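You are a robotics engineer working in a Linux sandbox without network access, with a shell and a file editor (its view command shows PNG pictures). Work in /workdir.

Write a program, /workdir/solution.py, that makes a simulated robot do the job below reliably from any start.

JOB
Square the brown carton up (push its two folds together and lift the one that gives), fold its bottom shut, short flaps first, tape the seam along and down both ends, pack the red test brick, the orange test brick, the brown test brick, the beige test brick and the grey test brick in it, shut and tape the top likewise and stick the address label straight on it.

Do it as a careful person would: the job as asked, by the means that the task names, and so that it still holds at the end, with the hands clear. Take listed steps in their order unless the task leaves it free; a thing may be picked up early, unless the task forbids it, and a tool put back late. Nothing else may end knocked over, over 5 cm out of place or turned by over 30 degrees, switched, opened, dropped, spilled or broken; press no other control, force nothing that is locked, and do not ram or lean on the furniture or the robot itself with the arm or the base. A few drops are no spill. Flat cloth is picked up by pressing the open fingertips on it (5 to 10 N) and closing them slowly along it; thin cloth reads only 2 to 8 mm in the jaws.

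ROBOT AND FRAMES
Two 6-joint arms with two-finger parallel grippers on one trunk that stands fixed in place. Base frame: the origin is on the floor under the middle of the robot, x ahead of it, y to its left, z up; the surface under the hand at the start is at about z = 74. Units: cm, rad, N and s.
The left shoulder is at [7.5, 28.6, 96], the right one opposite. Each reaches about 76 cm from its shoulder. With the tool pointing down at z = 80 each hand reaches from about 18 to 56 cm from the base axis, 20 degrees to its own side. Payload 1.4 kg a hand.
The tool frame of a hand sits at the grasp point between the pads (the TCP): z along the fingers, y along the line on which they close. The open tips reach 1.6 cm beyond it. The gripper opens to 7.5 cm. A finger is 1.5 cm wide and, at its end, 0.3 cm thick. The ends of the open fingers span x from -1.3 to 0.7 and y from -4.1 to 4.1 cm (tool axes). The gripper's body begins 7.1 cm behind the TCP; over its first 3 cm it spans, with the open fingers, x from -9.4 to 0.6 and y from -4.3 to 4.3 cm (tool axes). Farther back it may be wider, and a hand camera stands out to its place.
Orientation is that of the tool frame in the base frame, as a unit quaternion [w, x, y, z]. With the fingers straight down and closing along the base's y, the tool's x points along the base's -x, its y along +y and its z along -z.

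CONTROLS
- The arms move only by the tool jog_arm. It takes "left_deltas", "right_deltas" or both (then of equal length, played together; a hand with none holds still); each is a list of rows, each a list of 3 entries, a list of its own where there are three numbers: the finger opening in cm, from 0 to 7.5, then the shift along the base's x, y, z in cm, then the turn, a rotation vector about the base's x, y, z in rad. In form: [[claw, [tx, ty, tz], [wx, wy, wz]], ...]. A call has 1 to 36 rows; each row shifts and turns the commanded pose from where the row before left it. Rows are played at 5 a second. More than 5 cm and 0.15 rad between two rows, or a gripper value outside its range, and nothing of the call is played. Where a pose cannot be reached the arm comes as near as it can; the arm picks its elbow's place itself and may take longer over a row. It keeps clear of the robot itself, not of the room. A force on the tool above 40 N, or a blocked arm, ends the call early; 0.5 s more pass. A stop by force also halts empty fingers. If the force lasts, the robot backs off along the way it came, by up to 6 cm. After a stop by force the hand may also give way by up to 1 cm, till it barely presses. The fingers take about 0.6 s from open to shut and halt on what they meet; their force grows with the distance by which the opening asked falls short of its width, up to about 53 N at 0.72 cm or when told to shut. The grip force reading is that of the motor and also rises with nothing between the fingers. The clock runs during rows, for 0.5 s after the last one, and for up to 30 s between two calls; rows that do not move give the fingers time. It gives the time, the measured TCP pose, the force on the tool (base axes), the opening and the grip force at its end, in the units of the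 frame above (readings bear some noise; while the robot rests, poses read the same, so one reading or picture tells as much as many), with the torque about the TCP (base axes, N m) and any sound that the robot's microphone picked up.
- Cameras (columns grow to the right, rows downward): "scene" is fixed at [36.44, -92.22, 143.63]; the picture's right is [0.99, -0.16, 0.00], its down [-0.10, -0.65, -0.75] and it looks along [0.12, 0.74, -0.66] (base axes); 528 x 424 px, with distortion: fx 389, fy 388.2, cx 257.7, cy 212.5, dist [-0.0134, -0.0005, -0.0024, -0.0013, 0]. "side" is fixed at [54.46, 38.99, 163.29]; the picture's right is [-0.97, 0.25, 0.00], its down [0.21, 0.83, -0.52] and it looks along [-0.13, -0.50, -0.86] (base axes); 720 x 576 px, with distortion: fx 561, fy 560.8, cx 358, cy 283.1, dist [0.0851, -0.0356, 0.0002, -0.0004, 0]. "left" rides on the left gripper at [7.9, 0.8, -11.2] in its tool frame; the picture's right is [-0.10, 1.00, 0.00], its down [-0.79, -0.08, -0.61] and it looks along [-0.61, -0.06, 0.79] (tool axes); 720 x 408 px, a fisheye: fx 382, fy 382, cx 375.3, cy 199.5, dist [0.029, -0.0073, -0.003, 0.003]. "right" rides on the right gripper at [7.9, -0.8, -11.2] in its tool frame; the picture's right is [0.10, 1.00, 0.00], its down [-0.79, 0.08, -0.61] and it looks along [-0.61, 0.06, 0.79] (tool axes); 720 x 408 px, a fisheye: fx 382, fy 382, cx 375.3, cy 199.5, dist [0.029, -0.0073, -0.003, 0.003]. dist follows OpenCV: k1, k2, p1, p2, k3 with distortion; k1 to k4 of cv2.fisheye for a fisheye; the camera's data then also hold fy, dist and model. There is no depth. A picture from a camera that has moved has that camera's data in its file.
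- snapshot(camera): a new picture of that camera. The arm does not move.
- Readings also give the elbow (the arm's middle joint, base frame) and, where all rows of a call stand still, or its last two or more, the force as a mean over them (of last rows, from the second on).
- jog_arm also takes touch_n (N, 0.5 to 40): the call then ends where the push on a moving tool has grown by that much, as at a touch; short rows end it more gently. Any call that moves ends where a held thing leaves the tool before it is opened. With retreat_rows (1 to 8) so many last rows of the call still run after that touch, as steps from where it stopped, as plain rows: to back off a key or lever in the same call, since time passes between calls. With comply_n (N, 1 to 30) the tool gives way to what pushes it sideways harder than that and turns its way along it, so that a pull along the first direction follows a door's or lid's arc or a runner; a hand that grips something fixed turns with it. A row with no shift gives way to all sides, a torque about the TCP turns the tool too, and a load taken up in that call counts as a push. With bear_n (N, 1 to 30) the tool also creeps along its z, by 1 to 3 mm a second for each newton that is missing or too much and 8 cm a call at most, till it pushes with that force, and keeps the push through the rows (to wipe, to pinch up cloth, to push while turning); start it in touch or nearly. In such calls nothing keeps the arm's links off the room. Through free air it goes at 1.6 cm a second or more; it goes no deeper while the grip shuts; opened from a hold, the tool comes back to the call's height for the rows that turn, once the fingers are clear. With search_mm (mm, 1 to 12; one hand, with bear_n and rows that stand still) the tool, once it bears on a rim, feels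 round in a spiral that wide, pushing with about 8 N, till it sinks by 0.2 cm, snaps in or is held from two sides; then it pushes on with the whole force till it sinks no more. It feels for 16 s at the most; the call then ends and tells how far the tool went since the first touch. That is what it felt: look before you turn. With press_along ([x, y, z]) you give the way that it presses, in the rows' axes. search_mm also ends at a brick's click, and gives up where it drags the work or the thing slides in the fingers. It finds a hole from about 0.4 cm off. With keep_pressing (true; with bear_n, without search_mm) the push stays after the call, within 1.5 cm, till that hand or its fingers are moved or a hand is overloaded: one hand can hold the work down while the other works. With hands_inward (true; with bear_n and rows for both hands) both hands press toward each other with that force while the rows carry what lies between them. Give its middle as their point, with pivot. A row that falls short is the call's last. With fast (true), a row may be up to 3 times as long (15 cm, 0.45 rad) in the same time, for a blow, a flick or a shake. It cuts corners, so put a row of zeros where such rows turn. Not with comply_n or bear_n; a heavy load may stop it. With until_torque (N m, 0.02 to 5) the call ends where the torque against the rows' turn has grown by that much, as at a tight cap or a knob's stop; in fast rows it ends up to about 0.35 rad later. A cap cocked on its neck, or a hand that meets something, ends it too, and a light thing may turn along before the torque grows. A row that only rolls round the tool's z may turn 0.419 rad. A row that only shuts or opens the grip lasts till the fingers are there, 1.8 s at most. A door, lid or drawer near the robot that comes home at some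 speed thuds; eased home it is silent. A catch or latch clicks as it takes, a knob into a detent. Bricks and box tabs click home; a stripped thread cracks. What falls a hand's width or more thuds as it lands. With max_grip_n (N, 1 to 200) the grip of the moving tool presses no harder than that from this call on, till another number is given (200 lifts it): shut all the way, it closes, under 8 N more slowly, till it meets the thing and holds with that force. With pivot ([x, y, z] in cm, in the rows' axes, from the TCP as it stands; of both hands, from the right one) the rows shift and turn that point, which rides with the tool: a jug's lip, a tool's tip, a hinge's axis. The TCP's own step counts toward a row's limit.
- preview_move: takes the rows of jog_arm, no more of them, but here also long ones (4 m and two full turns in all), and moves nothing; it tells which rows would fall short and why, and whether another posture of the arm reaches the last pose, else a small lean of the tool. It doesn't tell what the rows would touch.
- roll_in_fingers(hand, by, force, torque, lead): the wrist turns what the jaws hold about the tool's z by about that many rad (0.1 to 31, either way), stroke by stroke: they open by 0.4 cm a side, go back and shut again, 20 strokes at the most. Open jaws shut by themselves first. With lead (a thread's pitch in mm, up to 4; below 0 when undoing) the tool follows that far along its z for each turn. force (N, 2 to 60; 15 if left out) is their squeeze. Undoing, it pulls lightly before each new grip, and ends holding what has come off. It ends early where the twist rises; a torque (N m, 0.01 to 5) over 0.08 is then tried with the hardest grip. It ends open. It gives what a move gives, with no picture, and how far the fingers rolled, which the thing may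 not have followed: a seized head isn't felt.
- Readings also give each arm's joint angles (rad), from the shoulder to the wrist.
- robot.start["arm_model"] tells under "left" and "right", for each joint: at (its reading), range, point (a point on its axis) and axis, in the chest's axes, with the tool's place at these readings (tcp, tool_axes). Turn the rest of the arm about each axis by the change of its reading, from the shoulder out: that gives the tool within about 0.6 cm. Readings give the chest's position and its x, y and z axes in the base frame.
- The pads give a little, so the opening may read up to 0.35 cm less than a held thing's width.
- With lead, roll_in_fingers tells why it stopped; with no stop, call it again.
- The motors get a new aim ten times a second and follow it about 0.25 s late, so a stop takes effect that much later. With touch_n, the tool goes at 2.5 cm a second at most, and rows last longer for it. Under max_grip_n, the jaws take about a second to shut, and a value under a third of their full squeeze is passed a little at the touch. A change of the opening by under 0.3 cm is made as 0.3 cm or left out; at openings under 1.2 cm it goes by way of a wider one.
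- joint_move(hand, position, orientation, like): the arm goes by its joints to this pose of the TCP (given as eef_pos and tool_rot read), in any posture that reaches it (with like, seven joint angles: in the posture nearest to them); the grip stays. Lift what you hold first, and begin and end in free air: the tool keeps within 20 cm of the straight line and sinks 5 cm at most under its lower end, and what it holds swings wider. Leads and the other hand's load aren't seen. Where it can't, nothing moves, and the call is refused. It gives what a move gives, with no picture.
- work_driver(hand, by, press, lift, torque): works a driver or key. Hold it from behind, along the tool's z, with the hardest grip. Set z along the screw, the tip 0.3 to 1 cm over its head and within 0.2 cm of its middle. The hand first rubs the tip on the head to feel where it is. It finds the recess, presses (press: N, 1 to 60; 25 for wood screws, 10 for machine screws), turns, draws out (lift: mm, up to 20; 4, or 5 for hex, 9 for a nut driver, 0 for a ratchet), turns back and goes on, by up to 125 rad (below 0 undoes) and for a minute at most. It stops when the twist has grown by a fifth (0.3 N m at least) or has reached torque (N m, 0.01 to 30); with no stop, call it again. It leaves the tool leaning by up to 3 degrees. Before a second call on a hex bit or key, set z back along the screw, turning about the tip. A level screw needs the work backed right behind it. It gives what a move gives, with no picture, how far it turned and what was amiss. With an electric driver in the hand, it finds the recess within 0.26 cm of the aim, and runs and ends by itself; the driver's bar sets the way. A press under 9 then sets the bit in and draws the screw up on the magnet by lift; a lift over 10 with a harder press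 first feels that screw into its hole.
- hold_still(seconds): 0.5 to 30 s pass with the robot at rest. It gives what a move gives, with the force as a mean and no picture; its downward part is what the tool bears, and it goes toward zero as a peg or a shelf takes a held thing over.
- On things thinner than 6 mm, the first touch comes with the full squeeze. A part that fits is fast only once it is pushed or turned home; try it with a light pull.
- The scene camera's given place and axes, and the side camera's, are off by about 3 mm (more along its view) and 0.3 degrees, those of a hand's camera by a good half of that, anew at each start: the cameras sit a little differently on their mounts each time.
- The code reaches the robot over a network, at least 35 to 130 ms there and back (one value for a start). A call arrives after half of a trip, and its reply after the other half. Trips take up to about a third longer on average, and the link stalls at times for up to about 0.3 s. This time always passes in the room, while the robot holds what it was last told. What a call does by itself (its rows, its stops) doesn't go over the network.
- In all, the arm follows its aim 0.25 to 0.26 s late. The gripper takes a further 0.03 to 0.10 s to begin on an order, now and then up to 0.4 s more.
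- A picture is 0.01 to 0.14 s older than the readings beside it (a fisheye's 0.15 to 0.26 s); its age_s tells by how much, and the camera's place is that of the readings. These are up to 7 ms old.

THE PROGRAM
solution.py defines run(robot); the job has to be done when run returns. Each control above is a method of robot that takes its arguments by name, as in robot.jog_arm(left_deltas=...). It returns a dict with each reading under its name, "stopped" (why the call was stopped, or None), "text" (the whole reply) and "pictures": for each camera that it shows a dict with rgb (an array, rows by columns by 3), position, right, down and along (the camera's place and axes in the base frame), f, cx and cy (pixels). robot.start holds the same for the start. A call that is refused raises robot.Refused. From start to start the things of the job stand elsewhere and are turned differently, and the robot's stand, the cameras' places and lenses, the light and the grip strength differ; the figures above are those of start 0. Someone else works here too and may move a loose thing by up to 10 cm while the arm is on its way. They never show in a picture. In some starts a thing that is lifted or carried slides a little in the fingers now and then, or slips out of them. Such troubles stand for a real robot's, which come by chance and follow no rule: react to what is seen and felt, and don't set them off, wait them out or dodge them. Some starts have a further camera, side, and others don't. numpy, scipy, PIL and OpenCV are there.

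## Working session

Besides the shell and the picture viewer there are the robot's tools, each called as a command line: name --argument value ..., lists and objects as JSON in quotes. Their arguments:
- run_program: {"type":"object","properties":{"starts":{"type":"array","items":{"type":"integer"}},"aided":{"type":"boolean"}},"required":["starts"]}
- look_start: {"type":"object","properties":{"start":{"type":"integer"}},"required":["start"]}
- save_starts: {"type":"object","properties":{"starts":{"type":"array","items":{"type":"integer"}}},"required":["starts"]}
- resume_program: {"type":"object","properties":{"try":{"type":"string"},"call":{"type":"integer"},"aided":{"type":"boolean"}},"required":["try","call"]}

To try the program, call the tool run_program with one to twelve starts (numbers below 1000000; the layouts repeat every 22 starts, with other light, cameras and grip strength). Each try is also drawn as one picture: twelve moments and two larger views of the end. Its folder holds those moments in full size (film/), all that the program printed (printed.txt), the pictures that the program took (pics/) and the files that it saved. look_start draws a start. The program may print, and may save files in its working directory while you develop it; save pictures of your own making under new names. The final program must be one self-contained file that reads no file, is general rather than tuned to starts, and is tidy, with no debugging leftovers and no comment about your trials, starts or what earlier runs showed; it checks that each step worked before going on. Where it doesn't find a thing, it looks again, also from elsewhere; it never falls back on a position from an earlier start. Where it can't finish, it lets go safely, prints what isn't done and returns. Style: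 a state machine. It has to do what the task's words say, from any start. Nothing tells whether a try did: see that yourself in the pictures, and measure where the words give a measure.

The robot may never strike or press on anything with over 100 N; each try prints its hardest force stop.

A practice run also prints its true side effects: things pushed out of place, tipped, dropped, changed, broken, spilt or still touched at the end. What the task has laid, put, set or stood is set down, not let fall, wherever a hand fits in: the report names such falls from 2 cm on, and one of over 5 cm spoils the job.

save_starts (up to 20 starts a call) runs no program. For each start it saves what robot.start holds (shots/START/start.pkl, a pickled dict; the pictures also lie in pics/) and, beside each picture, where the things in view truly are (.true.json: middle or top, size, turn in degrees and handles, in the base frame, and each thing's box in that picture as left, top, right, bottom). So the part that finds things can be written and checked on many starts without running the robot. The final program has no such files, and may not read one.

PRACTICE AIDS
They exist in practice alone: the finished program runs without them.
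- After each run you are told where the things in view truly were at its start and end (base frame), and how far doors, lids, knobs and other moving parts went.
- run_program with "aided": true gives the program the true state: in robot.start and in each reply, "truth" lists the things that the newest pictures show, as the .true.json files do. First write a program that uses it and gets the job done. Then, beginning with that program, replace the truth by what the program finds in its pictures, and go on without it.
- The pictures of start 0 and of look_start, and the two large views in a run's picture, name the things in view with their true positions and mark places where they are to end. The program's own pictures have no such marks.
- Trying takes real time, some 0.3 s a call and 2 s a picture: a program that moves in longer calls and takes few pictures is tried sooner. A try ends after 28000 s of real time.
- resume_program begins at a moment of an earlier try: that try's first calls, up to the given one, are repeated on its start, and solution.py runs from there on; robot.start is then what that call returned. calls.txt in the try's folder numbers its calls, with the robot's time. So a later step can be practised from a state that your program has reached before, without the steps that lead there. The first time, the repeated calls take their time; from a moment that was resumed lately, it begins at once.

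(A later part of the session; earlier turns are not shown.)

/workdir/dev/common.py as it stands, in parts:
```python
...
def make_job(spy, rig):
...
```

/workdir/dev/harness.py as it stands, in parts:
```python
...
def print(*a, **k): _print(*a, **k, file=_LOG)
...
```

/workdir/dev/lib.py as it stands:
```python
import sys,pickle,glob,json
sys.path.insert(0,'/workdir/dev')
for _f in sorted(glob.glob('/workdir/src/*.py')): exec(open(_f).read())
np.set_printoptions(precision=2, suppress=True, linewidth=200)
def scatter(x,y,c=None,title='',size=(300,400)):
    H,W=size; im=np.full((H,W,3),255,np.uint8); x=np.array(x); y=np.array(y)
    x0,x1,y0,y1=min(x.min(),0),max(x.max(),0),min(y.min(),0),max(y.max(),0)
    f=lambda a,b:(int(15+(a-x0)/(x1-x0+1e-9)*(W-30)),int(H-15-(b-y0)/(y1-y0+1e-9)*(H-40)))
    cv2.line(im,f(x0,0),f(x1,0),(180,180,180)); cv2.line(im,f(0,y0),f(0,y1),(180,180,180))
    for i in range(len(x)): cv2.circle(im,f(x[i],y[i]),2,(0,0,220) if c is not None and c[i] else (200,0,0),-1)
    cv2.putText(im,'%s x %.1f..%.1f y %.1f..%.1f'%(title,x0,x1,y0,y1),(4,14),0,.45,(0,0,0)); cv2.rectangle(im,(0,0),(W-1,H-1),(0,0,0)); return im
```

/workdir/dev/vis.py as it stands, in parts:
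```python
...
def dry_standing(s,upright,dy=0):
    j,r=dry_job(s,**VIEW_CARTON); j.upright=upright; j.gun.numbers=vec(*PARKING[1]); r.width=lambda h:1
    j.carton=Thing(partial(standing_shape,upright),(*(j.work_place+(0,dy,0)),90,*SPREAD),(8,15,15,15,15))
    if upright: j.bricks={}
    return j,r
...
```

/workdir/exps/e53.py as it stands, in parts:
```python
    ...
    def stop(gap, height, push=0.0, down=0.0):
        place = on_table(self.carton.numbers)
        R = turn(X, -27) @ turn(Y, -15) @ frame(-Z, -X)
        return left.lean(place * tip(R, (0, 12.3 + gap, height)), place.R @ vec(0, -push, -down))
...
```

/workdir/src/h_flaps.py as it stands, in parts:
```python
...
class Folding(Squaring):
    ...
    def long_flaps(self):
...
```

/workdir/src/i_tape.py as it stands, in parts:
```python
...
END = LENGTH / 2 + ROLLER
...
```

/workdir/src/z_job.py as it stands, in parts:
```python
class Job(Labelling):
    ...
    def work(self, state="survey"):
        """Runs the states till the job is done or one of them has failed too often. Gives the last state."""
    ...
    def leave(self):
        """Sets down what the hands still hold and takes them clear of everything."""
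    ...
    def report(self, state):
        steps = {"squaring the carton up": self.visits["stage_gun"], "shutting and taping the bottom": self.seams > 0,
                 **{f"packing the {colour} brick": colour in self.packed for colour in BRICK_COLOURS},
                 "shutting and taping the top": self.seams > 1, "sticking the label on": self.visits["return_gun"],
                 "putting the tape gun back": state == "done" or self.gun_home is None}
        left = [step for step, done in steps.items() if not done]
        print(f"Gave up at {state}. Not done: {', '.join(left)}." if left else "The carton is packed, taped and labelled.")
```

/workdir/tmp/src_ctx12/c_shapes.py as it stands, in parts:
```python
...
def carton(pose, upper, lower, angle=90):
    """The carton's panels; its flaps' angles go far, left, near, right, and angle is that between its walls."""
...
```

```bash
cd /workdir && cat dev/vis.py && cat dev/harness.py dev/common.py && cat src/b_rig.py
```

```text
exec(open('/workdir/dev/layouts.py').read()); exec(open('/workdir/dev/dry.py').read().split('\n',1)[1])
import time
class FakeRig:
    def __init__(s,q,w): s.q,s.w=q,w
    def joints(s,h): return np.array(s.q[h],float)
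    def width(s,h): return s.w[h]
    def pose(s,h): return ARMS[h].chain(s.joints(h)+ARMS[h].offsets)[0]
class FakeRobot:
    start={'pictures':{'scene':0,'side':0,'left':0,'right':0}}
def picture(path):
    d=json.load(open(path[:-4]+'.json')); d['rgb']=cv2.imread(path)[...,::-1].copy(); return d
def start_eyes(s):
    st=pickle.load(open(f'/workdir/shots/{s}/start.pkl','rb')); rig=FakeRig({h:np.degrees(np.delete(st[h+'_joint angles'],2)) for h in HANDS},{h:7.5 for h in HANDS})
    for a in ARMS.values(): a.calibrate(np.zeros(9))
    e=Eyes(FakeRobot,rig); return e,{n:e.develop(n,st['pictures'][n]) for n in st['pictures']}
def overlay(shot,things,zoom=1,box=None,mask=True):
    im=shot.picture['rgb'][...,::-1].copy()
    if mask: im[shot.free<.5]=im[shot.free<.5]//2+np.uint8([60,0,60])
    x0,y0=0,0
    if box: x0,y0,x1,y1=box; im=im[y0:y1,x0:x1]
    im=cv2.resize(im,None,fx=zoom,fy=zoom,interpolation=cv2.INTER_CUBIC)
    allp=[t.parts() if hasattr(t,'parts') else t for t in things if t is not None]
    for i,parts in enumerate(allp):
        f=shot.edges(parts,[p for k,v in enumerate(allp) if k!=i for p in v],.3)
        if f is None: continue
        owner,local,n,off,w=f; P=np.array([parts[o][0](l) for o,l in zip(owner,local)]); u=shot.project(P)
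        for a,o,ww,sc in zip(u,off,w,shot.scale(P)):
            good=ww>.3 and abs(o)<2.2*math.hypot(.6,.1*sc)
            cv2.circle(im,(int((a[0]-x0+.5)*zoom),int((a[1]-y0+.5)*zoom)),1,(0,255,0) if good else (0,0,255),-1)
    return im
def sheet(ims,cols,path='/workdir/tmp/s.png'):
    h=max(i.shape[0] for i in ims); w=max(i.shape[1] for i in ims); ims=[cv2.copyMakeBorder(i,0,h-i.shape[0],0,w-i.shape[1],0) for i in ims]
    while len(ims)%cols: ims.append(np.zeros_like(ims[0]))
    cv2.imwrite(path,np.vstack([np.hstack(ims[i:i+cols]) for i in range(0,len(ims),cols)]))
def true_gun_numbers(t): return vec(*(vec(*t['handles'][0][:2])+turn(Z,t['yaw'])[:2,:2]@(12.95,2.6)),t['yaw'])
def true_flat(s):
    m,u=flat(s); c=m+8.5*u; return vec(c[0],c[1],math.degrees(math.atan2(u[1],u[0]))-90)
def true_things(s,e,shots):
    """Things at their true places; brick colours from the pictures."""
    tr=things(s); out=[Thing(flat_shape,true_flat(s))]
    for t in tr['bricks']:
        c=max(BRICK_COLOURS,key=lambda c:sum(sh.agreement(sh.probes(brick_shape(c,(*t['centre'][:2],t['yaw']))[:1],.8),np.zeros((1,3)))[0] for sh in shots))
        out.append(Thing(partial(brick_shape,c),(*t['centre'][:2],t['yaw'])))
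    return out
def load_survey(s,run=52):
    data=pickle.load(open(glob.glob(f'/workdir/runs/{run:03d}_start{s}/survey.pkl')[0],'rb'))
    for a in ARMS.values(): a.calibrate(np.zeros(9))
    rig=FakeRig(None,None); rig.calibrate=lambda h,e: ARMS[h].calibrate(e)
    e=Eyes(FakeRobot,rig); shots=[]; truth={}
    for name,p,q,w,t in data:
        p['rgb']=cv2.imdecode(p['png'],1); rig.q,rig.w=q,w; shots.append(e.develop(name,p))
        for x in (t['things'] if isinstance(t,dict) else t or []): truth[(x['name'],tuple(x.get('centre',())))]=x
    return e,shots,list(truth.values())
def true_survey(s):
    e,shots,tr=load_survey(s); e.errors,wb=pickle.load(open(f'/workdir/tmp/tcal{s}.pkl','rb'))
    for h in HANDS: ARMS[h].calibrate(e.errors[h][6:])
    for x,w in zip(shots,wb): x.wobble=w.copy(); x.pose=x.place(e.errors[x.name],x.wobble); x.mask_arms()
    return e,shots,tr
def layout(s):
    t=things(s); l=t['address label']; f=true_flat(s)
    bricks=[Block(level((*b['centre'],),b['yaw']),BRICK) for b in t['bricks']]
    feeder=Block(level((*l['centre'][:2],77.75),l['yaw']+90)*Pose((2.6,0,0)),(11.8,12,7.5))
    return level((*f[:2],TABLE),f[2]),bricks,feeder

def dry_job(s,**k):
    j,r=dry(**k); t=things(s); l=t['address label']
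    j.carton=Thing(flat_shape,true_flat(s)); j.gun=Thing(gun_shape,pickle.load(open('/workdir/tmp/guns.pkl','rb'))[s]); j.gun_home=j.gun.numbers.copy(); j.label=Thing(label_shape,(*l['centre'][:2],l['yaw']+90))
    j.bricks={c:Thing(partial(brick_shape,c),(*b['centre'][:2],b['yaw'])) for c,b in zip(BRICK_COLOURS,t['bricks'])}
    j.work_place=j.find_work_place(); j.look=lambda *a,**k: True; j.holds_gun=lambda: True; r.job=j; return j,r
_P=None
def fake_shot(hand,poses,w=7.5):
    global _P
    if _P is None: _P=pickle.load(open('/workdir/shots/4/start.pkl','rb'))['pictures']
    rig=FakeRig({h:NOMINAL[h].solve(poses[h])[0] for h in HANDS},{h:w for h in HANDS}); p=dict(_P[hand])
    if hand in HANDS:
        s=1 if hand=='left' else -1; C=poses[hand]*Pose((7.9,.8*s,-11.2),np.column_stack([(-.1*s,1,0),(-.79,-.08*s,-.61),(-.61,-.06*s,.79)]))
        p.update(position=C.p,right=C.R[:,0],down=C.R[:,1],along=C.R[:,2])
    x=Shot(hand,p,rig); x.pose=x.given; x.mask_arms(); return x
def visible(shot,parts):
    P=np.vstack([a(b.points) for a,b in parts]); return (shot.sample(shot.free,shot.project(P)[None])>.9).mean()

def dry_standing(s,upright,dy=0):
    j,r=dry_job(s,**VIEW_CARTON); j.upright=upright; j.gun.numbers=vec(*PARKING[1]); r.width=lambda h:1
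    j.carton=Thing(partial(standing_shape,upright),(*(j.work_place+(0,dy,0)),90,*SPREAD),(8,15,15,15,15))
    if upright: j.bricks={}
    return j,r
def names():
    n=len(finger_balls(0)); return ['fin']*n+['body']*12+['neck']*2+['stalk']*6+['cam']+['wr0','wr1','wr2','pitch']+['fore']*6+['upper']*7
def closest(L,R,wl=0,wr=0):
    a,b=arm_balls('left',L,wl),arm_balls('right',R,wr); d=np.linalg.norm(a[:,None,:3]-b[None,:,:3],axis=2)-a[:,None,3]-b[None,:,3]; i,k=np.unravel_index(d.argmin(),d.shape); N=names(); return '%.1f %s-%s'%(d.min(),N[i],N[k])


# ---------------------------------------------------------------- dev harness
import pickle as _pk, os as _os, glob as _glob, time as _time, sys as _sys
np.set_printoptions(precision=2, suppress=True, linewidth=200)
_LOG = open('log.txt', 'w', buffering=1)
_print = print
def print(*a, **k): _print(*a, **k, file=_LOG)
_STD = ('time:', 'left_', 'right_', 'chest ', 'right joints', 'left joints', 'taken')


class Spy:
    def __init__(self, robot):
        self._r = robot; self.start = robot.start; self.Refused = robot.Refused; self.n = 0; self.truth = robot.start.get('truth'); self.verbose = True; self.hist = []; self.rig = None; self.extra = {}

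    def __getattr__(self, name):
        f = getattr(self._r, name)

        def call(**kw):
            self.flush()
            r = f(**kw)
            self.n += 1
            if r.get('truth') is not None: self.truth = r['truth']
            self.pending = self.n
            if name not in ('snapshot', 'preview_move'):
                notes = [l for l in r['text'].split('\n') if l.strip() and not l.startswith(_STD)]
                if self.verbose or notes or r['stopped']:
                    hs = [h for h in HANDS if h + '_deltas' in kw or kw.get('hand') == h] or HANDS
                    print('#%d t%.0f %s' % (self.n, r['time'], name[:3]), ' | '.join('%s p%s F%s w%.2f' % (h[0], np.round(r[h + '_eef_pos'], 1), np.round(r.get(h + '_mean force', r[h + '_wrist_force']), 0), r[h + '_grip_width']) for h in hs), ' // '.join(notes).replace('the force on the tool changed by as much as was asked','TOUCH').replace("; the commanded pose now lies on the row's line, as far along as the tool got",' (aim on line)')[:400])
            elif name == 'preview_move':
                print('#%d preview' % self.n, r['text'][:500])
            return r
        return call

    pending = None
    snap = staticmethod(lambda: None)

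    def flush(self):
        if self.pending and self.rig is not None:
            n = self.pending; self.pending = None; self.snap()
            self.saved[n] = _pk.dumps(dict(aim={h: (self.rig.aim[h].p, self.rig.aim[h].R) for h in HANDS}, sent={h: (self.rig.sent[h].p, self.rig.sent[h].R) for h in HANDS}, drag=self.rig.drag, claw=self.rig.claw, extra=self.extra, last={k: v for k, v in self.rig.last.items() if k not in ('pictures', 'truth', 'arm_model')}))

    def dump(self):
        self.flush()
        _pk.dump((self.model, self.saved), open('ckpt.pkl', 'wb'))


def boot(robot):
    spy = Spy(robot); spy.saved = {}
    global RESUME
    if isinstance(RESUME, list):
        def miss(r):
            last = _pk.loads(_pk.load(open('/workdir/runs/%s/ckpt.pkl' % r[0], 'rb'))[1][r[1]])['last']
            return sum(np.abs(np.array(last[k]) - robot.start[k]).sum() for k in ('left_eef_pos', 'right_eef_pos', 'time'))
        RESUME = min(RESUME, key=miss) if robot.start['time'] > 0 else None
    spy.which = RESUME
    if RESUME:
        spy.model, saved = _pk.load(open('/workdir/runs/%s/ckpt.pkl' % RESUME[0], 'rb'))
        spy.n = RESUME[1]; spy.saved = {k: v for k, v in saved.items() if k <= spy.n}
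        st = _pk.loads(saved[spy.n]); spy.extra = st['extra']
        rig = Rig(spy); rig.aim = {h: Pose(*st['aim'][h]) for h in HANDS}; rig.claw = st['claw']; rig.sent = {h: Pose(*st.get('sent', st['aim'])[h]) for h in HANDS}; rig.drag = st.get('drag', rig.drag)
        if 'left_eef_pos' not in rig.last: rig.last = st['last']
    else:
        spy.model = {k: robot.start[k] for k in ('arm_model', 'chest position')}
        rig = Rig(spy)
    spy.rig = rig
    return spy, rig


def T(spy, name):
    th = spy.truth['things'] if isinstance(spy.truth, dict) else spy.truth
    return [t for t in th if t['name'] == name]


def report(spy, tag='', cams=()):
    seen = {}
    for c in cams:
        spy.snapshot(camera=c)
        for t in (spy.truth['things'] if isinstance(spy.truth, dict) else spy.truth or []): seen[t['name']] = t
    if not cams:
        for t in (spy.truth['things'] if isinstance(spy.truth, dict) else spy.truth or []): seen[t['name']] = t
    out = []
    for n, t in sorted(seen.items()):
        if 'now' in t and abs(t['now']) > 2.5 and n.split()[2:] not in (['back', 'wall'], ['right', 'wall']): out.append('%s %.0f' % (''.join(w[0] if w != 'back' else 'k' for w in n.split()[2:]), t['now']))
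    for n in ('brown carton', 'red tape gun'):
        if n in seen: t = seen[n]; out.append('%s %s yaw %s tilt %s' % (n[-6:], t['centre'], t.get('yaw'), t.get('tilt')))
    print('   TRUE', tag, '; '.join(out))
    return seen


def run(robot):
    spy, rig = boot(robot)
    try:
        experiment(spy, rig)
    except Exception:
        import traceback; print('CRASH', '\n'.join(l[:200] for l in traceback.format_exc().split('\n') if not l.strip().startswith(('~', '^'))))
    finally:
        spy.dump()


_T0 = _time.time()


def go(spy, rig, state='survey', until=(), fails=4):
    job = make_job(spy, rig); spy.stop.update(states=until, fails=fails); print('== END', job.work(state), '#%d' % spy.n); return job


def freeze(o):
    if isinstance(o, Pose): return ('@pose', o.p.copy(), o.R.copy())
    if isinstance(o, Thing): return ('@thing', freeze({k: (v.copy() if isinstance(v, np.ndarray) else v) for k, v in o.__dict__.items()}))
    if isinstance(o, partial): return ('@partial', freeze(o.func), freeze(list(o.args)))
    if callable(o): return ('@f', o.__name__)
    if isinstance(o, Counter): return Counter(o)
    if isinstance(o, dict): return {k: freeze(v) for k, v in o.items()}
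    if isinstance(o, list): return [freeze(v) for v in o]
    if isinstance(o, tuple): return ('@tuple', [freeze(v) for v in o])
    if isinstance(o, Prism): return ('@prism', dict(o.__dict__))
    if isinstance(o, Block): return ('@block', freeze(o.pose), o.half * 2)
    return o


def thaw(o):
    if isinstance(o, tuple) and o and isinstance(o[0], str):
        if o[0] == '@pose': return Pose(o[1], o[2])
        if o[0] == '@thing': t = Thing.__new__(Thing); t.__dict__.update(thaw(o[1])); return t
        if o[0] == '@partial': return partial(thaw(o[1]), *thaw(o[2]))
        if o[0] == '@tuple': return tuple(thaw(v) for v in o[1])
        if o[0] == '@block': return Block(thaw(o[1]), o[2])
        if o[0] == '@prism': p = Prism.__new__(Prism); p.__dict__.update(o[1]); return p
        if o[0] == '@f': return globals()[o[1]]
    if isinstance(o, Counter): return o
    if isinstance(o, dict): return {k: thaw(v) for k, v in o.items()}
    if isinstance(o, list): return [thaw(v) for v in o]
    return o


def make_job(spy, rig):
    spy.verbose = False
    if not hasattr(rig, 'heard'): rig.heard = Counter()
    job = Job.__new__(Job); job.robot, job.rig = spy, rig; job.eyes = eyes = Eyes.__new__(Eyes); eyes.robot, eyes.rig = spy, rig
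    if 'job' in spy.extra:
        job.__dict__.update(packed={}, holding=False, seams=0); job.__dict__.update(thaw(spy.extra['job'])); job.__dict__.setdefault('work_place', job.label and job.find_work_place()); eyes.fixed, eyes.errors, eyes.tints = spy.extra['eyes']
        for h in HANDS: ARMS[h].calibrate(spy.extra['arms'][h])
    else:
        Job.__init__(job, spy); job.rig = job.eyes.rig = rig; eyes = job.eyes; eyes.fixed = ['scene']; eyes.errors.pop('side', None); spy.extra['arms'] = {h: np.zeros(9) for h in HANDS}
    cal = rig.calibrate
    def calibrate(h, e): spy.extra['arms'][h] = np.array(e); cal(h, e); print('   cal', h, np.round(e, 1))
    rig.calibrate = calibrate
    def snap(): spy.extra['job'] = freeze({k: v for k, v in job.__dict__.items() if k not in ('robot', 'rig', 'eyes', 'note', 'look')}); spy.extra['eyes'] = (eyes.fixed, eyes.errors, eyes.tints)
    spy.snap = snap
    job_stop = spy.stop = {'states': (), 'fails': 4}
    def note(tag, cams=(), quiet=False, plain=False, state=None, roller=False):
        if state: return state in spy.stop['states'] or sum(job.failures.values()) - spy.fails0 >= spy.stop['fails']
        if plain: return print(tag, 'from #%d' % spy.n, 'real %.0f' % (_time.time() - _T0))
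        if roller: return true_roller(spy, job, tag, cams)
        if not quiet: report(spy, '#%d %s' % (spy.n, tag), cams)
    job.note = note; spy.fails0 = sum(job.failures.values())
    develop = eyes.develop
    def dev(name, pic):
        shot = develop(name, pic); shot.n = spy.n; return shot
    eyes.develop = dev
    refind = eyes.refind
    def ref(thing, shots, *a, **k):
        b = thing.numbers.copy(); ok = refind(thing, shots, *a, **k)
        print('   look', [(s.n, s.name) for s in shots], getattr(thing.shape, 'args', None) or thing.shape.__name__, ok, '%d/%d' % (thing.matched, thing.seen), thing.numbers.round(1), 'moved', (thing.numbers - b).round(1)[:3]); return ok
    eyes.refind = ref
    return job


def steps(spy, job, *names):
    for n in names:
        for job.tries in range(3):
            print('== %s from #%d t%.0f' % (n, spy.n, job.rig.last['time']))
            try:
                getattr(job, n)(); break
            except Setback as e:
                print('   SETBACK', e, e.state)
                if e.state or job.tries == 2: return False
    print('== done #%d' % spy.n); return True


def show(spy, name):
    for t in T(spy, name): print('   ', {k: v for k, v in t.items() if k not in ('box',)})


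def true_box(spy, job):
    t = T(spy, 'brown carton')
    if not t: return job.box
    t = t[0]; out = unit(vec(*(job.box.p[:2] - t['centre'][:2]), 0)); yaw = t['yaw'] + 90
    if turn(Z, yaw)[:, 0] @ out < 0: yaw += 180
    own = yaw + wrap(yaw_of(job.box) - yaw + 90, 180) * 0 + (0 if abs(wrap(yaw - yaw_of(job.box))) < 90 else 180)
    return level(vec(*t['centre'][:2], job.box.p[2]) + 8.675 * turn(Z, yaw)[:, 0], own)


def true_roller(spy, job, tag, cams):
    F = job.box.R.T @ job.rig.force('right'); n = spy.n
    for c in cams: spy.snapshot(camera=c)
    G = job.rig.pose('right') * job.gun_grip.inv(); g = T(spy, 'red tape gun'); txt = ''
    box = true_box(spy, job); d = job.box.inv() * box
    if g and 'handles' in g[0]:
        c, h = vec(*g[0]['centre']), vec(*g[0]['handles'][0]); a, b = unit(G.R @ (vec(-13.97, 4.87, 0) - vec(-23.4, 3.3, 0))), unit(c - h)
        R = from_rotvec(np.cross(a, b)) @ G.R; t = box.inv() * Pose(c - R @ vec(-13.97, 4.87, 0), R)
        txt = 'true %s h %.0f axis %s' % (t.p.round(1), math.degrees(math.atan2(-t.R[2, 0], -t.R[1, 0])), t.R[1:, 2].round(2))
    print('   #%d' % n, tag, txt, 'F', F.round(), 'box', d.p[:2].round(1), '%.0f' % yaw_of(d), 'left', box.inv()(job.rig.pose('left')(TIP)).round(1))


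class Setback(Exception):
    """A step did not work out; the state named, or else the same one, is to be tried next."""

    def __init__(self, reason, state=None):
        super().__init__(reason)
        self.state = state


class Rig:
    """Both arms: keeps track of the poses aimed at and plays paths as rows, with the joints' friction made up for."""

    FRICTION = vec(0.27, 0.9, 0.35, 0.57, 0.47, 0.42)  # degrees by which each joint trails its command
    SAG = vec(0, 0.15, -0.8, 0, 0, 0)

    def __init__(self, robot):
        self.robot = robot
        self.last = robot.start
        self.aim = {h: self.pose(h) for h in HANDS}
        self.sent = {h: self.reading(h) for h in HANDS}
        self.drag = {h: np.zeros(6) for h in HANDS}
        self.claw = {h: OPEN for h in HANDS}
        self.heard = Counter()

    def reading(self, hand):
        w, x, y, z = self.last[hand + "_tool_rot"]
        return Pose(self.last[hand + "_eef_pos"], Rotation.from_quat([x, y, z, w]).as_matrix())

    def joints(self, hand):
        return np.degrees(np.delete(self.last[hand + "_joint angles"], 2))

    def pose(self, hand):
        return ARMS[hand].chain(self.joints(hand) + ARMS[hand].offsets)[0]

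    def calibrate(self, hand, error):
        arm = ARMS[hand]
        motors = arm.solve(self.aim[hand])[0] - arm.offsets
        arm.calibrate(error)
        self.aim[hand] = arm.chain(motors + arm.offsets)[0]

    def force(self, hand):
        return np.array(self.last.get(hand + "_mean force", self.last[hand + "_wrist_force"]))

    def width(self, hand):
        return self.last[hand + "_grip_width"]

    def commands(self, hand, poses):
        """What to command for these poses: each joint leads by its friction, in the way that it goes."""
        arm, out = ARMS[hand], []
        low, high = (arm.LIMITS + arm.RESERVE / 2).T
        before = arm.solve(self.aim[hand])[0]
        for pose in poses:
            q = arm.solve(pose)[0]
            self.drag[hand] = np.clip(self.drag[hand] + np.clip(3 * (q - before), -0.7, 0.7), -1, 1)
            motors = q - arm.offsets + self.drag[hand] * self.FRICTION + self.SAG
            out.append(NOMINAL[hand].chain(np.clip(motors, low, high))[0])
            before = q
        return out

    def even(self, paths):
        """The same paths with every step that is too long for a row split up."""
        out, before = {h: [] for h in paths}, dict(self.aim)
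        for step in zip(*paths.values()):
            gaps = [before[h].gap(pose) for h, (pose, _) in zip(paths, step)]
            n = max(1, *(math.ceil(max(d / 3.6, a / 6.5)) for d, a in gaps))
            for h, (pose, claw) in zip(paths, step):
                out[h] += [(before[h].towards(pose, (i + 1) / n), claw) for i in range(n)]
                before[h] = pose
        return out

    def play(self, paths, **options):
        """Plays, for each hand named, a list of (pose, opening), one a row. Tells whether all rows ran."""
        paths = {h: [(ARMS[h].nearest(pose), claw) for pose, claw in path] for h, path in paths.items()}
        count = max(len(path) for path in paths.values())
        paths = self.even({h: list(path) + [path[-1]] * (count - len(path)) for h, path in paths.items()})
        count = max(len(path) for path in paths.values())
        calls = -(-count // 36)
        size = -(-count // calls)
        for first in range(0, count, size):
            parts = {h: path[first:first + size] for h, path in paths.items()}
            sent = {h: self.commands(h, [pose for pose, _ in part]) for h, part in parts.items()}
            rows = {h + "_deltas": [[float(claw), (b.p - a.p).tolist(), rotvec(b.R @ a.R.T).tolist()]
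                                    for a, b, (_, claw) in zip([self.sent[h]] + sent[h], sent[h], part)]
                    for h, part in parts.items()}
            try:
                self.last = self.robot.jog_arm(**rows, **options)
            except self.robot.Refused as refusal:
                raise Setback(f"a move was refused: {refusal}") from refusal
            self.heard.update(re.findall(r"\w+", self.last.get("heard") or ""))
            short = re.search(r"out of reach.*?row (\d+)", self.last["text"])
            row = int(short[1]) - 1 if short else -1
            for hand, part in parts.items():
                self.aim[hand], self.sent[hand], self.claw[hand] = part[row][0], sent[hand][row], part[row][1]
                if self.last["stopped"]:
                    self.aim[hand], self.sent[hand] = self.pose(hand), self.reading(hand)
            if self.last["stopped"] or short:
                return False
        return True

    def move(self, speed=3.0, spin=6.0, rest=1, claws=None, options=None, **goals):
        """Takes the hands named through their poses in straight lines, in step with each other."""
        goals = {h: [g] if isinstance(g, Pose) else list(g) for h, g in goals.items()}
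        claws = {**self.claw, **(claws or {})}
        paths = {h: [] for h in goals}
        here = dict(self.aim)
        for k in range(max(len(g) for g in goals.values())):
            there = {h: g[min(k, len(g) - 1)] for h, g in goals.items()}
            gaps = [here[h].gap(there[h]) for h in goals]
            n = max(1, *(math.ceil(max(d / speed, a / spin) - 1e-6) for d, a in gaps))
            for h in goals:
                paths[h] += [(here[h].towards(there[h], (i + 1) / n), claws[h]) for i in range(n)]
            here = there
        return self.play({h: path + [path[-1]] * rest for h, path in paths.items()}, **(options or {}))

    def grip(self, hand, claw, rows=3, **options):
        return self.play({hand: [(self.aim[hand], claw)] * rows}, **options)

    def wait(self, seconds):
        self.last = self.robot.hold_still(seconds=seconds)

    def glide(self, claws=None, **goals):
        """Takes the hands named through their poses with every joint turning evenly."""
        claws, paths = {**self.claw, **(claws or {})}, {}
        for hand, goal in goals.items():
            stops = [self.aim[hand], *([goal] if isinstance(goal, Pose) else goal)]
            poses = [pose for a, b in zip(stops, stops[1:]) for pose in ARMS[hand].swing(a, b)]
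            paths[hand] = [(pose, claws[hand]) for pose in poses + poses[-1:]]
        return self.play(paths)

    def settle(self, within=0.35, **expected):
        """In free air, corrects the command till the tools are read where they are expected."""
        expected = {hand: ARMS[hand].nearest(pose) for hand, pose in expected.items()}
        for _ in range(2):
            goals = {}
            for hand, pose in expected.items():
                distance, angle = self.pose(hand).gap(pose)
                if distance > within or angle > 2:
                    goals[hand] = self.aim[hand]
                    self.aim[hand] = self.pose(hand) * pose.inv() * self.aim[hand]
                    self.sent[hand] = self.commands(hand, [self.aim[hand]])[0]
            if not goals:
                break
            self.move(**goals, speed=1.5)
```

```bash
cd /workdir && cat src/i_tape.py src/k_label.py src/f_gun.py
```

```text
TAIL = 5.8  # how far the roller goes down each end wall
END = LENGTH / 2 + ROLLER
RIPS = 16  # the tape is heard to come off the roll about once in 2.3 cm


def held_gun(hand, grip, numbers):
    """The gun in the hand, shifted and turned there by six numbers."""
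    return [(hand * nudge(numbers) * grip.inv() * pose, part) for pose, part in GUN]


class Taping(Folding):
    """Taping the seam from the right end wall to the left one, while the left hand holds the carton."""

    def stage_gun(self):
        """Lays the gun where the grip for taping is within reach."""
        if self.reach(WORK, self.gun.numbers) < 4:
            room = blocks_of(self.carton.parts())
            self.move_gun(next((p for p in PARKING[:2] if clearance(body_points(gun_shape(p)), room) > 9), PARKING[1]))

    def gun_at(self, along, height, slope):
        """The gun with its roller at a point over the seam; slope is the handle's, 90 when upright."""
        nose = -(turn(X, slope) @ Y)
        return self.box * Pose((0, along, height), np.column_stack([nose, np.cross(-X, nose), -X]))

    def roller(self, along, height, slope, force=(0, 0)):
        """The command with which the roller presses there, along the seam and upward."""
        gun, arm = self.gun_at(along, height, slope), ARMS["right"]
        return arm.lean(arm.lean(gun * self.gun_grip, self.box.R @ vec(0, *force), gun.p), GUN_WEIGHT * Z, gun(BALANCE))

    def roller_place(self):
        return (self.box.inv() * self.rig.pose("right") * self.gun_grip.inv()).p

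    def roll(self, *steps, speed=0.5, **left):
        """Takes the roller through places, each with its slope and force."""
        ran = self.rig.move(right=[self.roller(*step) for step in steps], speed=speed, spin=3, rest=2, **left)
        self.note("roll %s -> %s rips %d" % (np.round(steps[-1][:3], 1), self.roller_place().round(1), self.rig.heard["rip"]), roller=True)
        self.check_gun()
        if not ran:
            raise Setback("the taping was stopped")

    def brace(self, force):
        """Changes the left hand's push on the carton."""
        if not self.rig.move(left=self.bearing(force), speed=1.5):
            raise Setback("the left hand could not bear on the carton")

    def give_way(self, side):
        """Takes the carton to have slid as far as the roller, which presses on an end wall, has got."""
        slid = self.roller_place()[1] - side * END
        self.carton.numbers[:2] += slid * self.box.R[:2, 1]
        if abs(slid) > 4:
            raise Setback("the carton slid away under the roller", "seek_carton")

    def fetch_gun(self):
        """Takes the gun to the right end wall, and finds how it truly sits in the hand and where that wall is."""
        rig, before = self.rig, self.box
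        if not self.gun_grip:
            self.take_gun(WORK)
        self.travel("right", self.roller(-END - 5, 2, 95))
        self.check_gun()
        rig.settle(right=self.gun_at(-END - 5, 2, 95) * self.gun_grip)
        gun = Thing(partial(held_gun, rig.pose("right"), self.gun_grip), np.zeros(6), (0.8, 0.4, 0.5, 2, 4, 2))
        shots = self.eyes.shoot("scene", *HANDS)
        self.eyes.fit([gun], shots, (2.0, 1.5, 1.0, 0.6, 0.4), others=self.carton.parts())
        self.note("gun fit %s %d/%d" % (gun.numbers, gun.matched, gun.seen))
        if gun.sure(30):
            self.gun_grip = self.gun_grip * nudge(gun.numbers).inv()
        if not self.eyes.refind(self.carton, shots, 40, gun.parts(), unfold=False) or np.greater(before.gap(self.box), (3, 8)).any():
            raise Setback("the carton was not where it had been", "seek_carton")

    def hold_flaps(self):
        """Sets the left fingertips on flaps that tape already keeps shut."""
        self.ready({"left": 4}, lambda: {"left": self.on_seam().shifted(5 * Z)})
        self.rig.move(left=[self.on_seam().shifted(Z), ARMS["left"].lean(self.on_seam(), -4 * Z)], speed=1, rest=2)
        self.bear_down(self.on_seam(), 10)
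        self.holding = True

    def tape_right_end(self):
        """Presses the tape's end on the wall, against the left hand's push, and rolls up to the edge."""
        roll, force = self.roll, 7 + min(self.tries, 2)
        roll((-END - 2, -TAIL, 107), speed=1.5)
        roll((-END, -TAIL, 107), (-END, -TAIL, 107, (2.5, 0)), left=[self.bearing((0, -2, -20)), self.bearing((0, -9, -20))])
        roll((-END, -TAIL, 107, (force, 0)), speed=1)
        self.give_way(-1)
        roll((-END, -TAIL + 0.4, 107, (force, 0)), (-END, -0.3, 107, (force, 0.5)), speed=0.4)
        self.give_way(-1)
        roll((-END, -0.3, 105, (0.5, 0)), left=self.bearing((0, -1, -10)), speed=1)

    def hold(self, height, force=(0, 0, 0)):
        """The left fingertips over the far flap, beside the gun's path."""
        return self.at("left", heading(-130, 10) @ turn(Z, -40), (5.5, 9, height + 0.4), force)

    def tape_top(self):
        """Tapes the first third, which then holds the flaps while the left hand moves aside, and rolls on to the left edge."""
        rig, roll = self.rig, self.roll
        roll((-END, 2, 98), (-11.2, 2.2, 88), speed=0.8)
        roll((-11.2, 1.37, 86), (-11.2, 1.37, 86, (0, -8)))
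        if self.roller_place()[2] < 0:
            raise Setback("the roller missed the top")
        roll((-3, 1.37, 80, (0.5, -8)), speed=0.6)
        rig.move(left=[self.at("left", heading(-90, 45), (0, 7.5, 2.5)), self.hold(3)], speed=1.5)
        rig.move(left=[self.hold(0.6), self.hold(0.6, (0, 0, -3))], claws={"left": 0}, speed=1)
        self.bear_down(self.hold(0.6), 30)
        roll((4, 1.37, 60, (0.5, -8)), (11.4, 1.37, 42, (0.3, -7)), speed=0.6)

    def tape_left_end(self):
        roll, force = self.roll, 6 + min(self.tries, 2)
        roll((11.6, 1.5, 42), (END + 0.8, 1.2, 40), (END + 0.6, -0.8, 40), speed=0.8)
        roll((END, -0.8, 40), (END, -0.8, 40, (-2.5, 0)), left=[self.bearing((0, 1, -20)), self.bearing((0, 7, -20))])
        roll((END, -1, 40, (-force, -0.3)), (END, -TAIL, 40, (-force, -0.3)), speed=0.4)
        self.give_way(1)

    def cut_tape(self):
        """Tilts the blade into the tape, lets the carton go and draws the gun away."""
        rig, roll = self.rig, self.roll
        roll((END, -TAIL, 50, (-3, 0)), speed=1)
        self.note("cut? %s" % rig.heard)
        roll((END + 0.5, -TAIL, 45), speed=1)
        self.brace((0, 0, -3))
        rig.move(left=[self.hold(5), self.at("left", heading(-110, 20), (14, 26, 12)), Pose((44, 22, 100), heading(-70, 25))], claws={"left": OPEN})
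        self.holding = False
        roll((END + 1.5, -TAIL, 62), (END + 6, -TAIL + 1, 70), speed=0.8)
        roll((END + 6, 9, 65), speed=1.5)

    def tape(self):
        """Runs the gun over the seam, and once more if too little tape was heard to come off the roll."""
        rips = self.rig.heard["rip"]
        if not self.holding:
            self.hold_flaps()
        self.fetch_gun()
        self.tape_right_end()
        self.tape_top()
        self.tape_left_end()
        self.cut_tape()
        self.note("rips %s" % self.rig.heard, ["left"])
        if rips < self.rig.heard["rip"] < RIPS:
            raise Setback("the tape has not taken everywhere")
        if self.rig.heard["rip"] < RIPS / 2:
            raise Setback("no tape came off the roll")
        self.rig.heard.clear()
        self.seams += 1

    def stow_gun(self):
        """Lays the gun down again where it was taken from."""
        if self.gun_grip:
            self.lay_gun(self.gun.numbers)
        return "fetch_label" if self.upright else "lay_over"


LABEL_LENGTH, BITE = 11.4, 1.4  # BITE is how far the fingertips take the label's free edge
LABEL_ACROSS = 4.2  # the label's middle from the seam


def label_grip(side, skew, aside, dip=0.0, rise=0.0):
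    """The tool in the label's frame, with one finger under its near edge; side is where the camera goes."""
    return tip(heading(skew, dip, side * (turn(Z, skew) @ Y)), (BITE - LABEL_LENGTH / 2, aside, rise))


def held_label(hand, grip, numbers):
    """The label in the fingers: slid and turned in their plane by three numbers, and drooping by a fourth."""
    edge = hand * label_grip(*grip).inv() * level((BITE - LABEL_LENGTH / 2, grip[2], 0), grip[1]) * Pose(R=turn(Y, numbers[3]))
    return [(edge * level((numbers[0], numbers[1], 0), numbers[2] - grip[1]) * Pose((LABEL_LENGTH / 2 - BITE, -grip[2], 0)), LABEL)]


def stuck_label(numbers):
    return [(on_table(numbers, WALL + 2 * BOARD), LABEL)]


class Labelling(Packing):
    """The left hand peels the label off its feeder and lays it on the carton, and the right one rubs it down."""

    def label_place(self, along):
        """The label's frame on the far top flap, with its pinched end to the left."""
        return self.box * level((LABEL_ACROSS, along, BOARD), -90)

    def label_way(self):
        """The grip with which the left hand can both peel the label and lay it, and where along the seam it goes."""
        feeder, blocks = on_table(self.label.numbers, LABEL_HEIGHT), self.surroundings()

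        def merit(way):
            *grip, along = way
            pinch, laid = feeder * label_grip(*grip, 18), self.label_place(along) * label_grip(*grip, 22, 0.8)
            poses = pinch, pinch * Pose(-4 * Z), pinch.shifted(feeder.R @ vec(-9.5, 0, 3)), laid, laid.shifted(7 * Z)
            worth = ARMS["left"].margin(*poses) / 10
            if worth > 0:
                balls = np.vstack([arm_balls("left", pose, 3)[-40:] for pose in poses[:3]])
                worth = min(worth, ease("left", *poses) / 8, clearance(balls, blocks) / 1.5, 1)
            return 2 * worth - abs(grip[1]) / 100 - abs(grip[2]) / 25 - along / 20

        way = max(((side, skew, aside, along) for side in (1, -1) for skew in range(-60, 31, 10)
                   for aside in (0, -2.3 * np.sign(skew)) for along in (0, 2, 4)), key=merit)
        self.note("label way %s %.2f" % (np.round(way, 1), merit(way)))
        return way[:3], way[3]

    def fetch_label(self):
        rig = self.rig
        self.ready({"left": OPEN, "right": OPEN}, lambda: VIEW_CARTON)
        self.label_grip, self.label_along = grip, _ = self.label_way()

        def pinch():
            return on_table(self.label.numbers, LABEL_HEIGHT) * label_grip(*grip, 18)

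        if not self.approach("left", self.label, lambda: (pinch() * Pose(-6 * Z)).shifted(2.5 * Z), 3.2, cameras=("left", "scene")):
            raise Setback("the label was not where it had been", "seek_label")
        rig.move(left=pinch() * Pose(-3 * Z), speed=1)
        rig.settle(left=pinch() * Pose(-3 * Z))
        rig.move(left=pinch(), speed=0.6, rest=2)
        self.note("at label", ["left"])
        rig.grip("left", 0)
        back = -on_table(self.label.numbers).R[:, 0]
        rig.move(left=[pinch().shifted(far * back + rise * Z) for far, rise in ((2.5, 0.4), (9.5, 3), (11, 9))], speed=0.7, rest=3)
        self.loads["left"] = held_label(Pose(), grip, (0, 0, 0, 15))
        if not self.find_held_label():
            rig.grip("left", 3.2)
            self.loads["left"] = []
            raise Setback("the label is not in the fingers", "seek_label")

    def find_held_label(self):
        """How the label sits in the left hand, or None if it isn't there."""
        label = Thing(partial(held_label, self.rig.pose("left"), self.label_grip), (0, 0, 0, 15), (0.7, 0.7, 5, 10))
        self.eyes.fit([label], self.eyes.shoot("scene", *HANDS), (2.5, 1.8, 1.2, 0.8, 0.5, 0.3))
        self.note("held label %s %d/%d" % (label.numbers, label.matched, label.seen))
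        return label if label.sure(20, 0.35) else None

    def rubber(self, across, along, height=0.0, push=0.0):
        """The right fingertips on the label, at a place from its middle."""
        return self.at("right", heading(20, 58), (LABEL_ACROSS + across, self.label_along + along, BOARD + height), (0, 0, -push))

    def stick_label(self):
        """Lets the label's drooping end touch first and lays the rest down; the right hand holds it while the left lets go."""
        rig, slid = self.rig, np.zeros(3)

        def laid(height, short=0.0, dip=22):
            off = level((BITE - LABEL_LENGTH / 2, self.label_grip[2], 0), self.label_grip[1])
            place = self.label_place(self.label_along) * (off * level((*slid[:2], 0), slid[2]) * off.inv()).inv()
            return place * Pose(short * X) * label_grip(*self.label_grip, dip, height)

        for _ in range(2):
            self.ready({"left": 0, "right": OPEN}, lambda: {"left": laid(9, 1.5, 12), "right": VIEW_CARTON["right"]})
            label = self.find_held_label()
            if not label:
                self.loads["left"] = []
                raise Setback("the label has been lost", "seek_label")
            if np.abs((label.numbers[:3] - slid) / (1, 1, 4)).max() < 1:
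                break
            slid = label.numbers[:3]
        slid = label.numbers[:3]
        rig.move(left=[laid(6.5, 1.2, 12), laid(3.5, 0.5, 16), laid(0.9)], speed=0.5, spin=3, rest=2)
        self.note("laid", ["scene", "left"])
        self.loads["left"] = []
        self.travel("right", self.rubber(0, -3.8, 4), 0)
        rig.move(right=[self.rubber(0, -3.8, 0.8), self.rubber(0, -3.8, push=6), self.rubber(0, -2, push=6)], speed=0.6, rest=2)
        rig.grip("left", 1.5)
        self.note("opened", ["scene"])
        rig.move(left=[laid(0.9, -3), laid(4, -8)], speed=0.7)
        self.note("left off", ["scene"])
        self.travel("left", WATCH, OPEN)

    def rub_label(self):
        """Strokes the label down along its middle and both its sides, then looks whether it lies straight."""
        rig = self.rig
        for across, start in ((0, -2), (-2.6, -2), (2.6, -2)):
            rig.move(right=[self.rubber(across, start, 1), self.rubber(across, start, push=6)], speed=1)
            rig.move(right=[self.rubber(across, along, push=6) for along in (-4.9, 5)], speed=0.8, rest=2)
            rig.move(right=self.rubber(across, 5, 1.5), speed=1.5)
        self.inspect()
        place = self.label_place(self.label_along)
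        label = Thing(stuck_label, (*place.p[:2], yaw_of(place)))
        if not self.look(label, "scene", *HANDS, wide=5):
            raise Setback("the label is not seen on the carton", "seek_label")
        self.note("label on top %s" % np.round([*self.box.inv()(on_table(label.numbers).p)[:2], wrap(label.numbers[2] - yaw_of(place), 180)], 1))


GUN_WEIGHT = 5.0
WORK = Pose((-19.3, 3.2, -0.4), frame(turn(Y, -15) @ -Z, X))  # the grip for taping, with the camera towards the roller
CARRY = [Pose((-20.3, 3.2, -0.4), frame(turn(Y, -tilt) @ -Z, -X)) for tilt in (20, 30, 42)]  # grips for moving the gun
PARKING = ((43, -60, 30), (41, -66, 20), (48, -72, 0), (48, -78, -10))  # the first two suit both kinds of grip


class Gun(Bench):
    """Picking the tape gun up and laying it down, always with the right hand."""

    def with_gun(self, gun):
        """The command under which the hand carries the gun at a pose."""
        return ARMS["right"].lean(gun * self.gun_grip, GUN_WEIGHT * Z, gun(BALANCE))

    def holds_gun(self):
        return 1.6 < self.rig.width("right") < 3.4 and self.rig.claw["right"] == 0

    def reach(self, grip, *places):
        """The least margin of the arm's joints for a grip on the gun lying at these places."""
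        return ARMS["right"].margin(*((gun_lying(*place) * grip).shifted(rise * Z) for place in places for rise in (0, 7)))

    def take_gun(self, grip, rise=3.0):
        rig = self.rig

        def hold():
            return gun_lying(*self.gun.numbers) * grip

        if not self.approach("right", self.gun, lambda: hold().shifted(7 * Z), 6):
            raise Setback("the tape gun was not where it had been", "seek_gun")
        if self.gun_home is None:
            self.gun_home = self.gun.numbers.copy()
        rig.move(right=[hold().shifted(3.5 * Z), hold()], speed=1.5, rest=2)
        rig.grip("right", 0)
        self.gun_grip, lying = grip, gun_lying(*self.gun.numbers)
        self.loads["right"] = [(grip.inv() * pose, prism) for pose, prism in GUN]
        if self.holds_gun():
            rig.move(right=[self.with_gun(lying), self.with_gun(lying.shifted(rise * Z))], speed=1)
        self.check_gun()

    def check_gun(self):
        if not self.holds_gun():
            self.rig.grip("right", 6)
            self.gun_grip, self.loads["right"] = None, []
            self.rig.move(right=self.rig.aim["right"].shifted(8 * Z))
            raise Setback("the tape gun is not in the hand", "seek_gun")

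    def lay_gun(self, place):
        rig, lying = self.rig, gun_lying(*place)
        self.travel("right", self.with_gun(lying.shifted(3 * Z)))
        self.check_gun()
        rig.settle(right=lying.shifted(3 * Z) * self.gun_grip)
        rig.move(right=[self.with_gun(lying.shifted(0.3 * Z)), lying * self.gun_grip], speed=0.7, rest=2)
        rig.grip("right", 6)
        self.gun_grip, self.loads["right"] = None, []
        rig.move(right=rig.aim["right"].shifted(7 * Z), speed=2, rest=2)
        self.gun.numbers = vec(*place)
        if not self.look(self.gun, "right"):
            raise Setback("the tape gun is not where it was laid", "seek_gun")

    def move_gun(self, place):
        if not self.gun_grip:
            self.take_gun(max(CARRY, key=lambda grip: min(self.reach(grip, self.gun.numbers, place), 20)))
        self.lay_gun(place)

    def return_gun(self):
        """Lays the gun back where it lay at first, or just beside that place if the carton now stands too near."""
        blocks = blocks_of(self.carton.parts())

        def merit(place):
            hands = [arm_balls("right", gun_lying(*place) * grip, 6) for grip in CARRY]
            room = clearance(np.vstack([body_points(gun_shape(place)), *hands]), blocks)
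            return min(room, 1.5) - np.linalg.norm((place - self.gun_home) * (0.4, 0.4, 0.07))

        place = max((self.gun_home + (x, y, yaw) for x in (0, -1.5, 1.5) for y in (0, -1.5, -3) for yaw in (0, 8, 16)), key=merit)
        self.note("gun home %s %.1f" % (place - self.gun_home, merit(place)))
        self.move_gun(place)
        if np.greater(gun_lying(*self.gun.numbers).gap(gun_lying(*place)), (2.5, 12)).any():
            raise Setback("the tape gun is not back at its place")
```

```bash
cd /workdir && cat dev/dry.py && cat dev/layouts.py | head -30 && cat > tmp/t45.py <<'E'
exec(open('/workdir/dev/vis.py').read())
class E:
    def shoot(s,*a): return [0]
    def fit(s,t,*a,**k): pass
    def refind(s,*a,**k): return True
for s,u in ((0,1),(5,1),(12,1),(16,1)):
    j,r=dry_standing(s,u); j.eyes=E(); r.width=lambda h:0.27; j.carton.numbers[3]=90; j.carton.numbers[4:]=0,80,0,80; j.carton.sure=lambda *a:True
    try: j.long_flaps()
    except Setback as e: print('SB',e)
    print(s,u,'|'.join(r.out))
E
timeout 300 python3 tmp/t45.py
```

```text
exec(open('/workdir/dev/lib.py').read())
def bdist(a,b): return (np.linalg.norm(a[:,None,:3]-b[None,:,:3],axis=2)-a[:,None,3]-b[None,:,3]).min()
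class Dry(Rig):
    """Plays paths on paper: least joint margin and hand-hand gap per note."""
    def __init__(self,left=None,right=None):
        self.aim={'left':left or Pose((40,22,102),heading(-60,30)),'right':right or Pose((33,-48,103),heading(0,45))}; self.claw={h:0 for h in HANDS}; self.reset(); self.heard=Counter(); self.last={'text':'','stopped':None}; self.rows=0
    def reset(self): self.m={h:99 for h in HANDS}; self.gap=99; self.room=99
    job=None
    def pose(self,h): return self.aim[h]
    def width(self,h): return self.claw[h]
    def wait(self,s): self.rows+=5*s
    def settle(self,**k): pass
    def play(self,paths,**o):
        n=max(len(p) for p in paths.values()); paths=self.even({h:list(p)+[p[-1]]*(n-len(p)) for h,p in paths.items()}); n=max(len(p) for p in paths.values()); self.rows+=n+3
        for i in range(n):
            for h,p in paths.items(): self.aim[h],self.claw[h]=p[i]; self.m[h]=min(self.m[h],ARMS[h].margin(p[i][0]))
            if i%2==0 or i==n-1:
                b=[arm_balls(h,self.aim[h],self.claw[h]) for h in HANDS]; self.gap=min(self.gap,bdist(*b))
                if self.job: self.room=min(self.room,clearance(np.vstack(b),self.job.obstacles()+ROOM[1:]))
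        return True
    def note(self,tag,cams=(),quiet=False,plain=False,state=None,roller=False):
        if quiet or state: return
        self.out.append('%s %d/%d/%.0f'%(tag[:80 if tag[:3] in ('tra','way','pas','pac','lab') else 7],self.m['left'],self.m['right'],self.gap)+(' ROOM%.0f'%self.room if self.room<2 else '')); self.reset()
    out=[]
def dry(**k):
    r=Dry(**k); r.out=[]; j=Job.__new__(Job); j.rig=r; j.note=r.note; j.loads={h:[] for h in HANDS}; j.gun_grip=None; j.upright=False; j.packed={}; j.holding=False; j.seams=0; j.tries=0; j.visits=Counter(); j.failures=Counter(); return j,r
exec(open('/workdir/dev/lib.py').read())
from cam import *
def things(s):
    out={}; br={}
    for f in glob.glob(f'/workdir/shots/{s}/pics/*.true.json'):
        for t in json.load(open(f))['things']:
            if t['name']=='test brick': br[tuple(t['centre'])]=t
            else: out[t['name']]=t
    out['bricks']=list(br.values()); return out
def rect(c,yaw,l,w):
    R=turn(Z,yaw)[:2,:2]; return np.array(c[:2])+np.array([[l,w],[l,-w],[-l,-w],[-l,w]])/2@R.T
def flat(s):
    """centre of the flat carton's footprint, u"""
    t=things(s)
    if 'brown carton' in t: c=t['brown carton']; u=-(turn(Z,c['yaw'])@X); return vec(*c['centre'][:2],74)-8.5*u,u
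    k=vec(*t['brown carton back wall']['centre']); l=vec(*t['brown carton left wall']['centre']); u=unit((l-k)*[1,1,0]); return vec(*k[:2],74)+8.5*u,u
0 1 pinched 49/14/20|bridged 99/3/11|started 36/99/7|follow  38/-6/4|follow  42/42/9|far 72 19/99/9|opened 22/99/8|pressed 39/99/5
5 1 pinched 49/14/20|bridged 99/1/11|started 45/99/7|follow  47/-13/4|follow  51/47/9|far 72 30/99/9|opened 33/99/8|pressed 18/99/5
12 1 pinched 49/14/20|bridged 99/3/11|started 36/99/7|follow  38/-6/4|follow  42/42/9|far 72 19/99/9|opened 22/99/8|pressed 39/99/5
16 1 pinched 49/14/20|bridged 99/3/11|started 36/99/7|follow  38/-6/4|follow  42/42/9|far 72 19/99/9|opened 22/99/8|pressed 39/99/5
```

```bash
cd /workdir && dev/x 070_start154 481 <<'E'
def experiment(spy, rig):
    job = make_job(spy, rig); spy.stop.update(states=(), fails=3)
    state = job.work('long_flaps'); print('== END', state, '#%d' % spy.n); job.leave(); job.report(state)
E
```

```text
built e69
```

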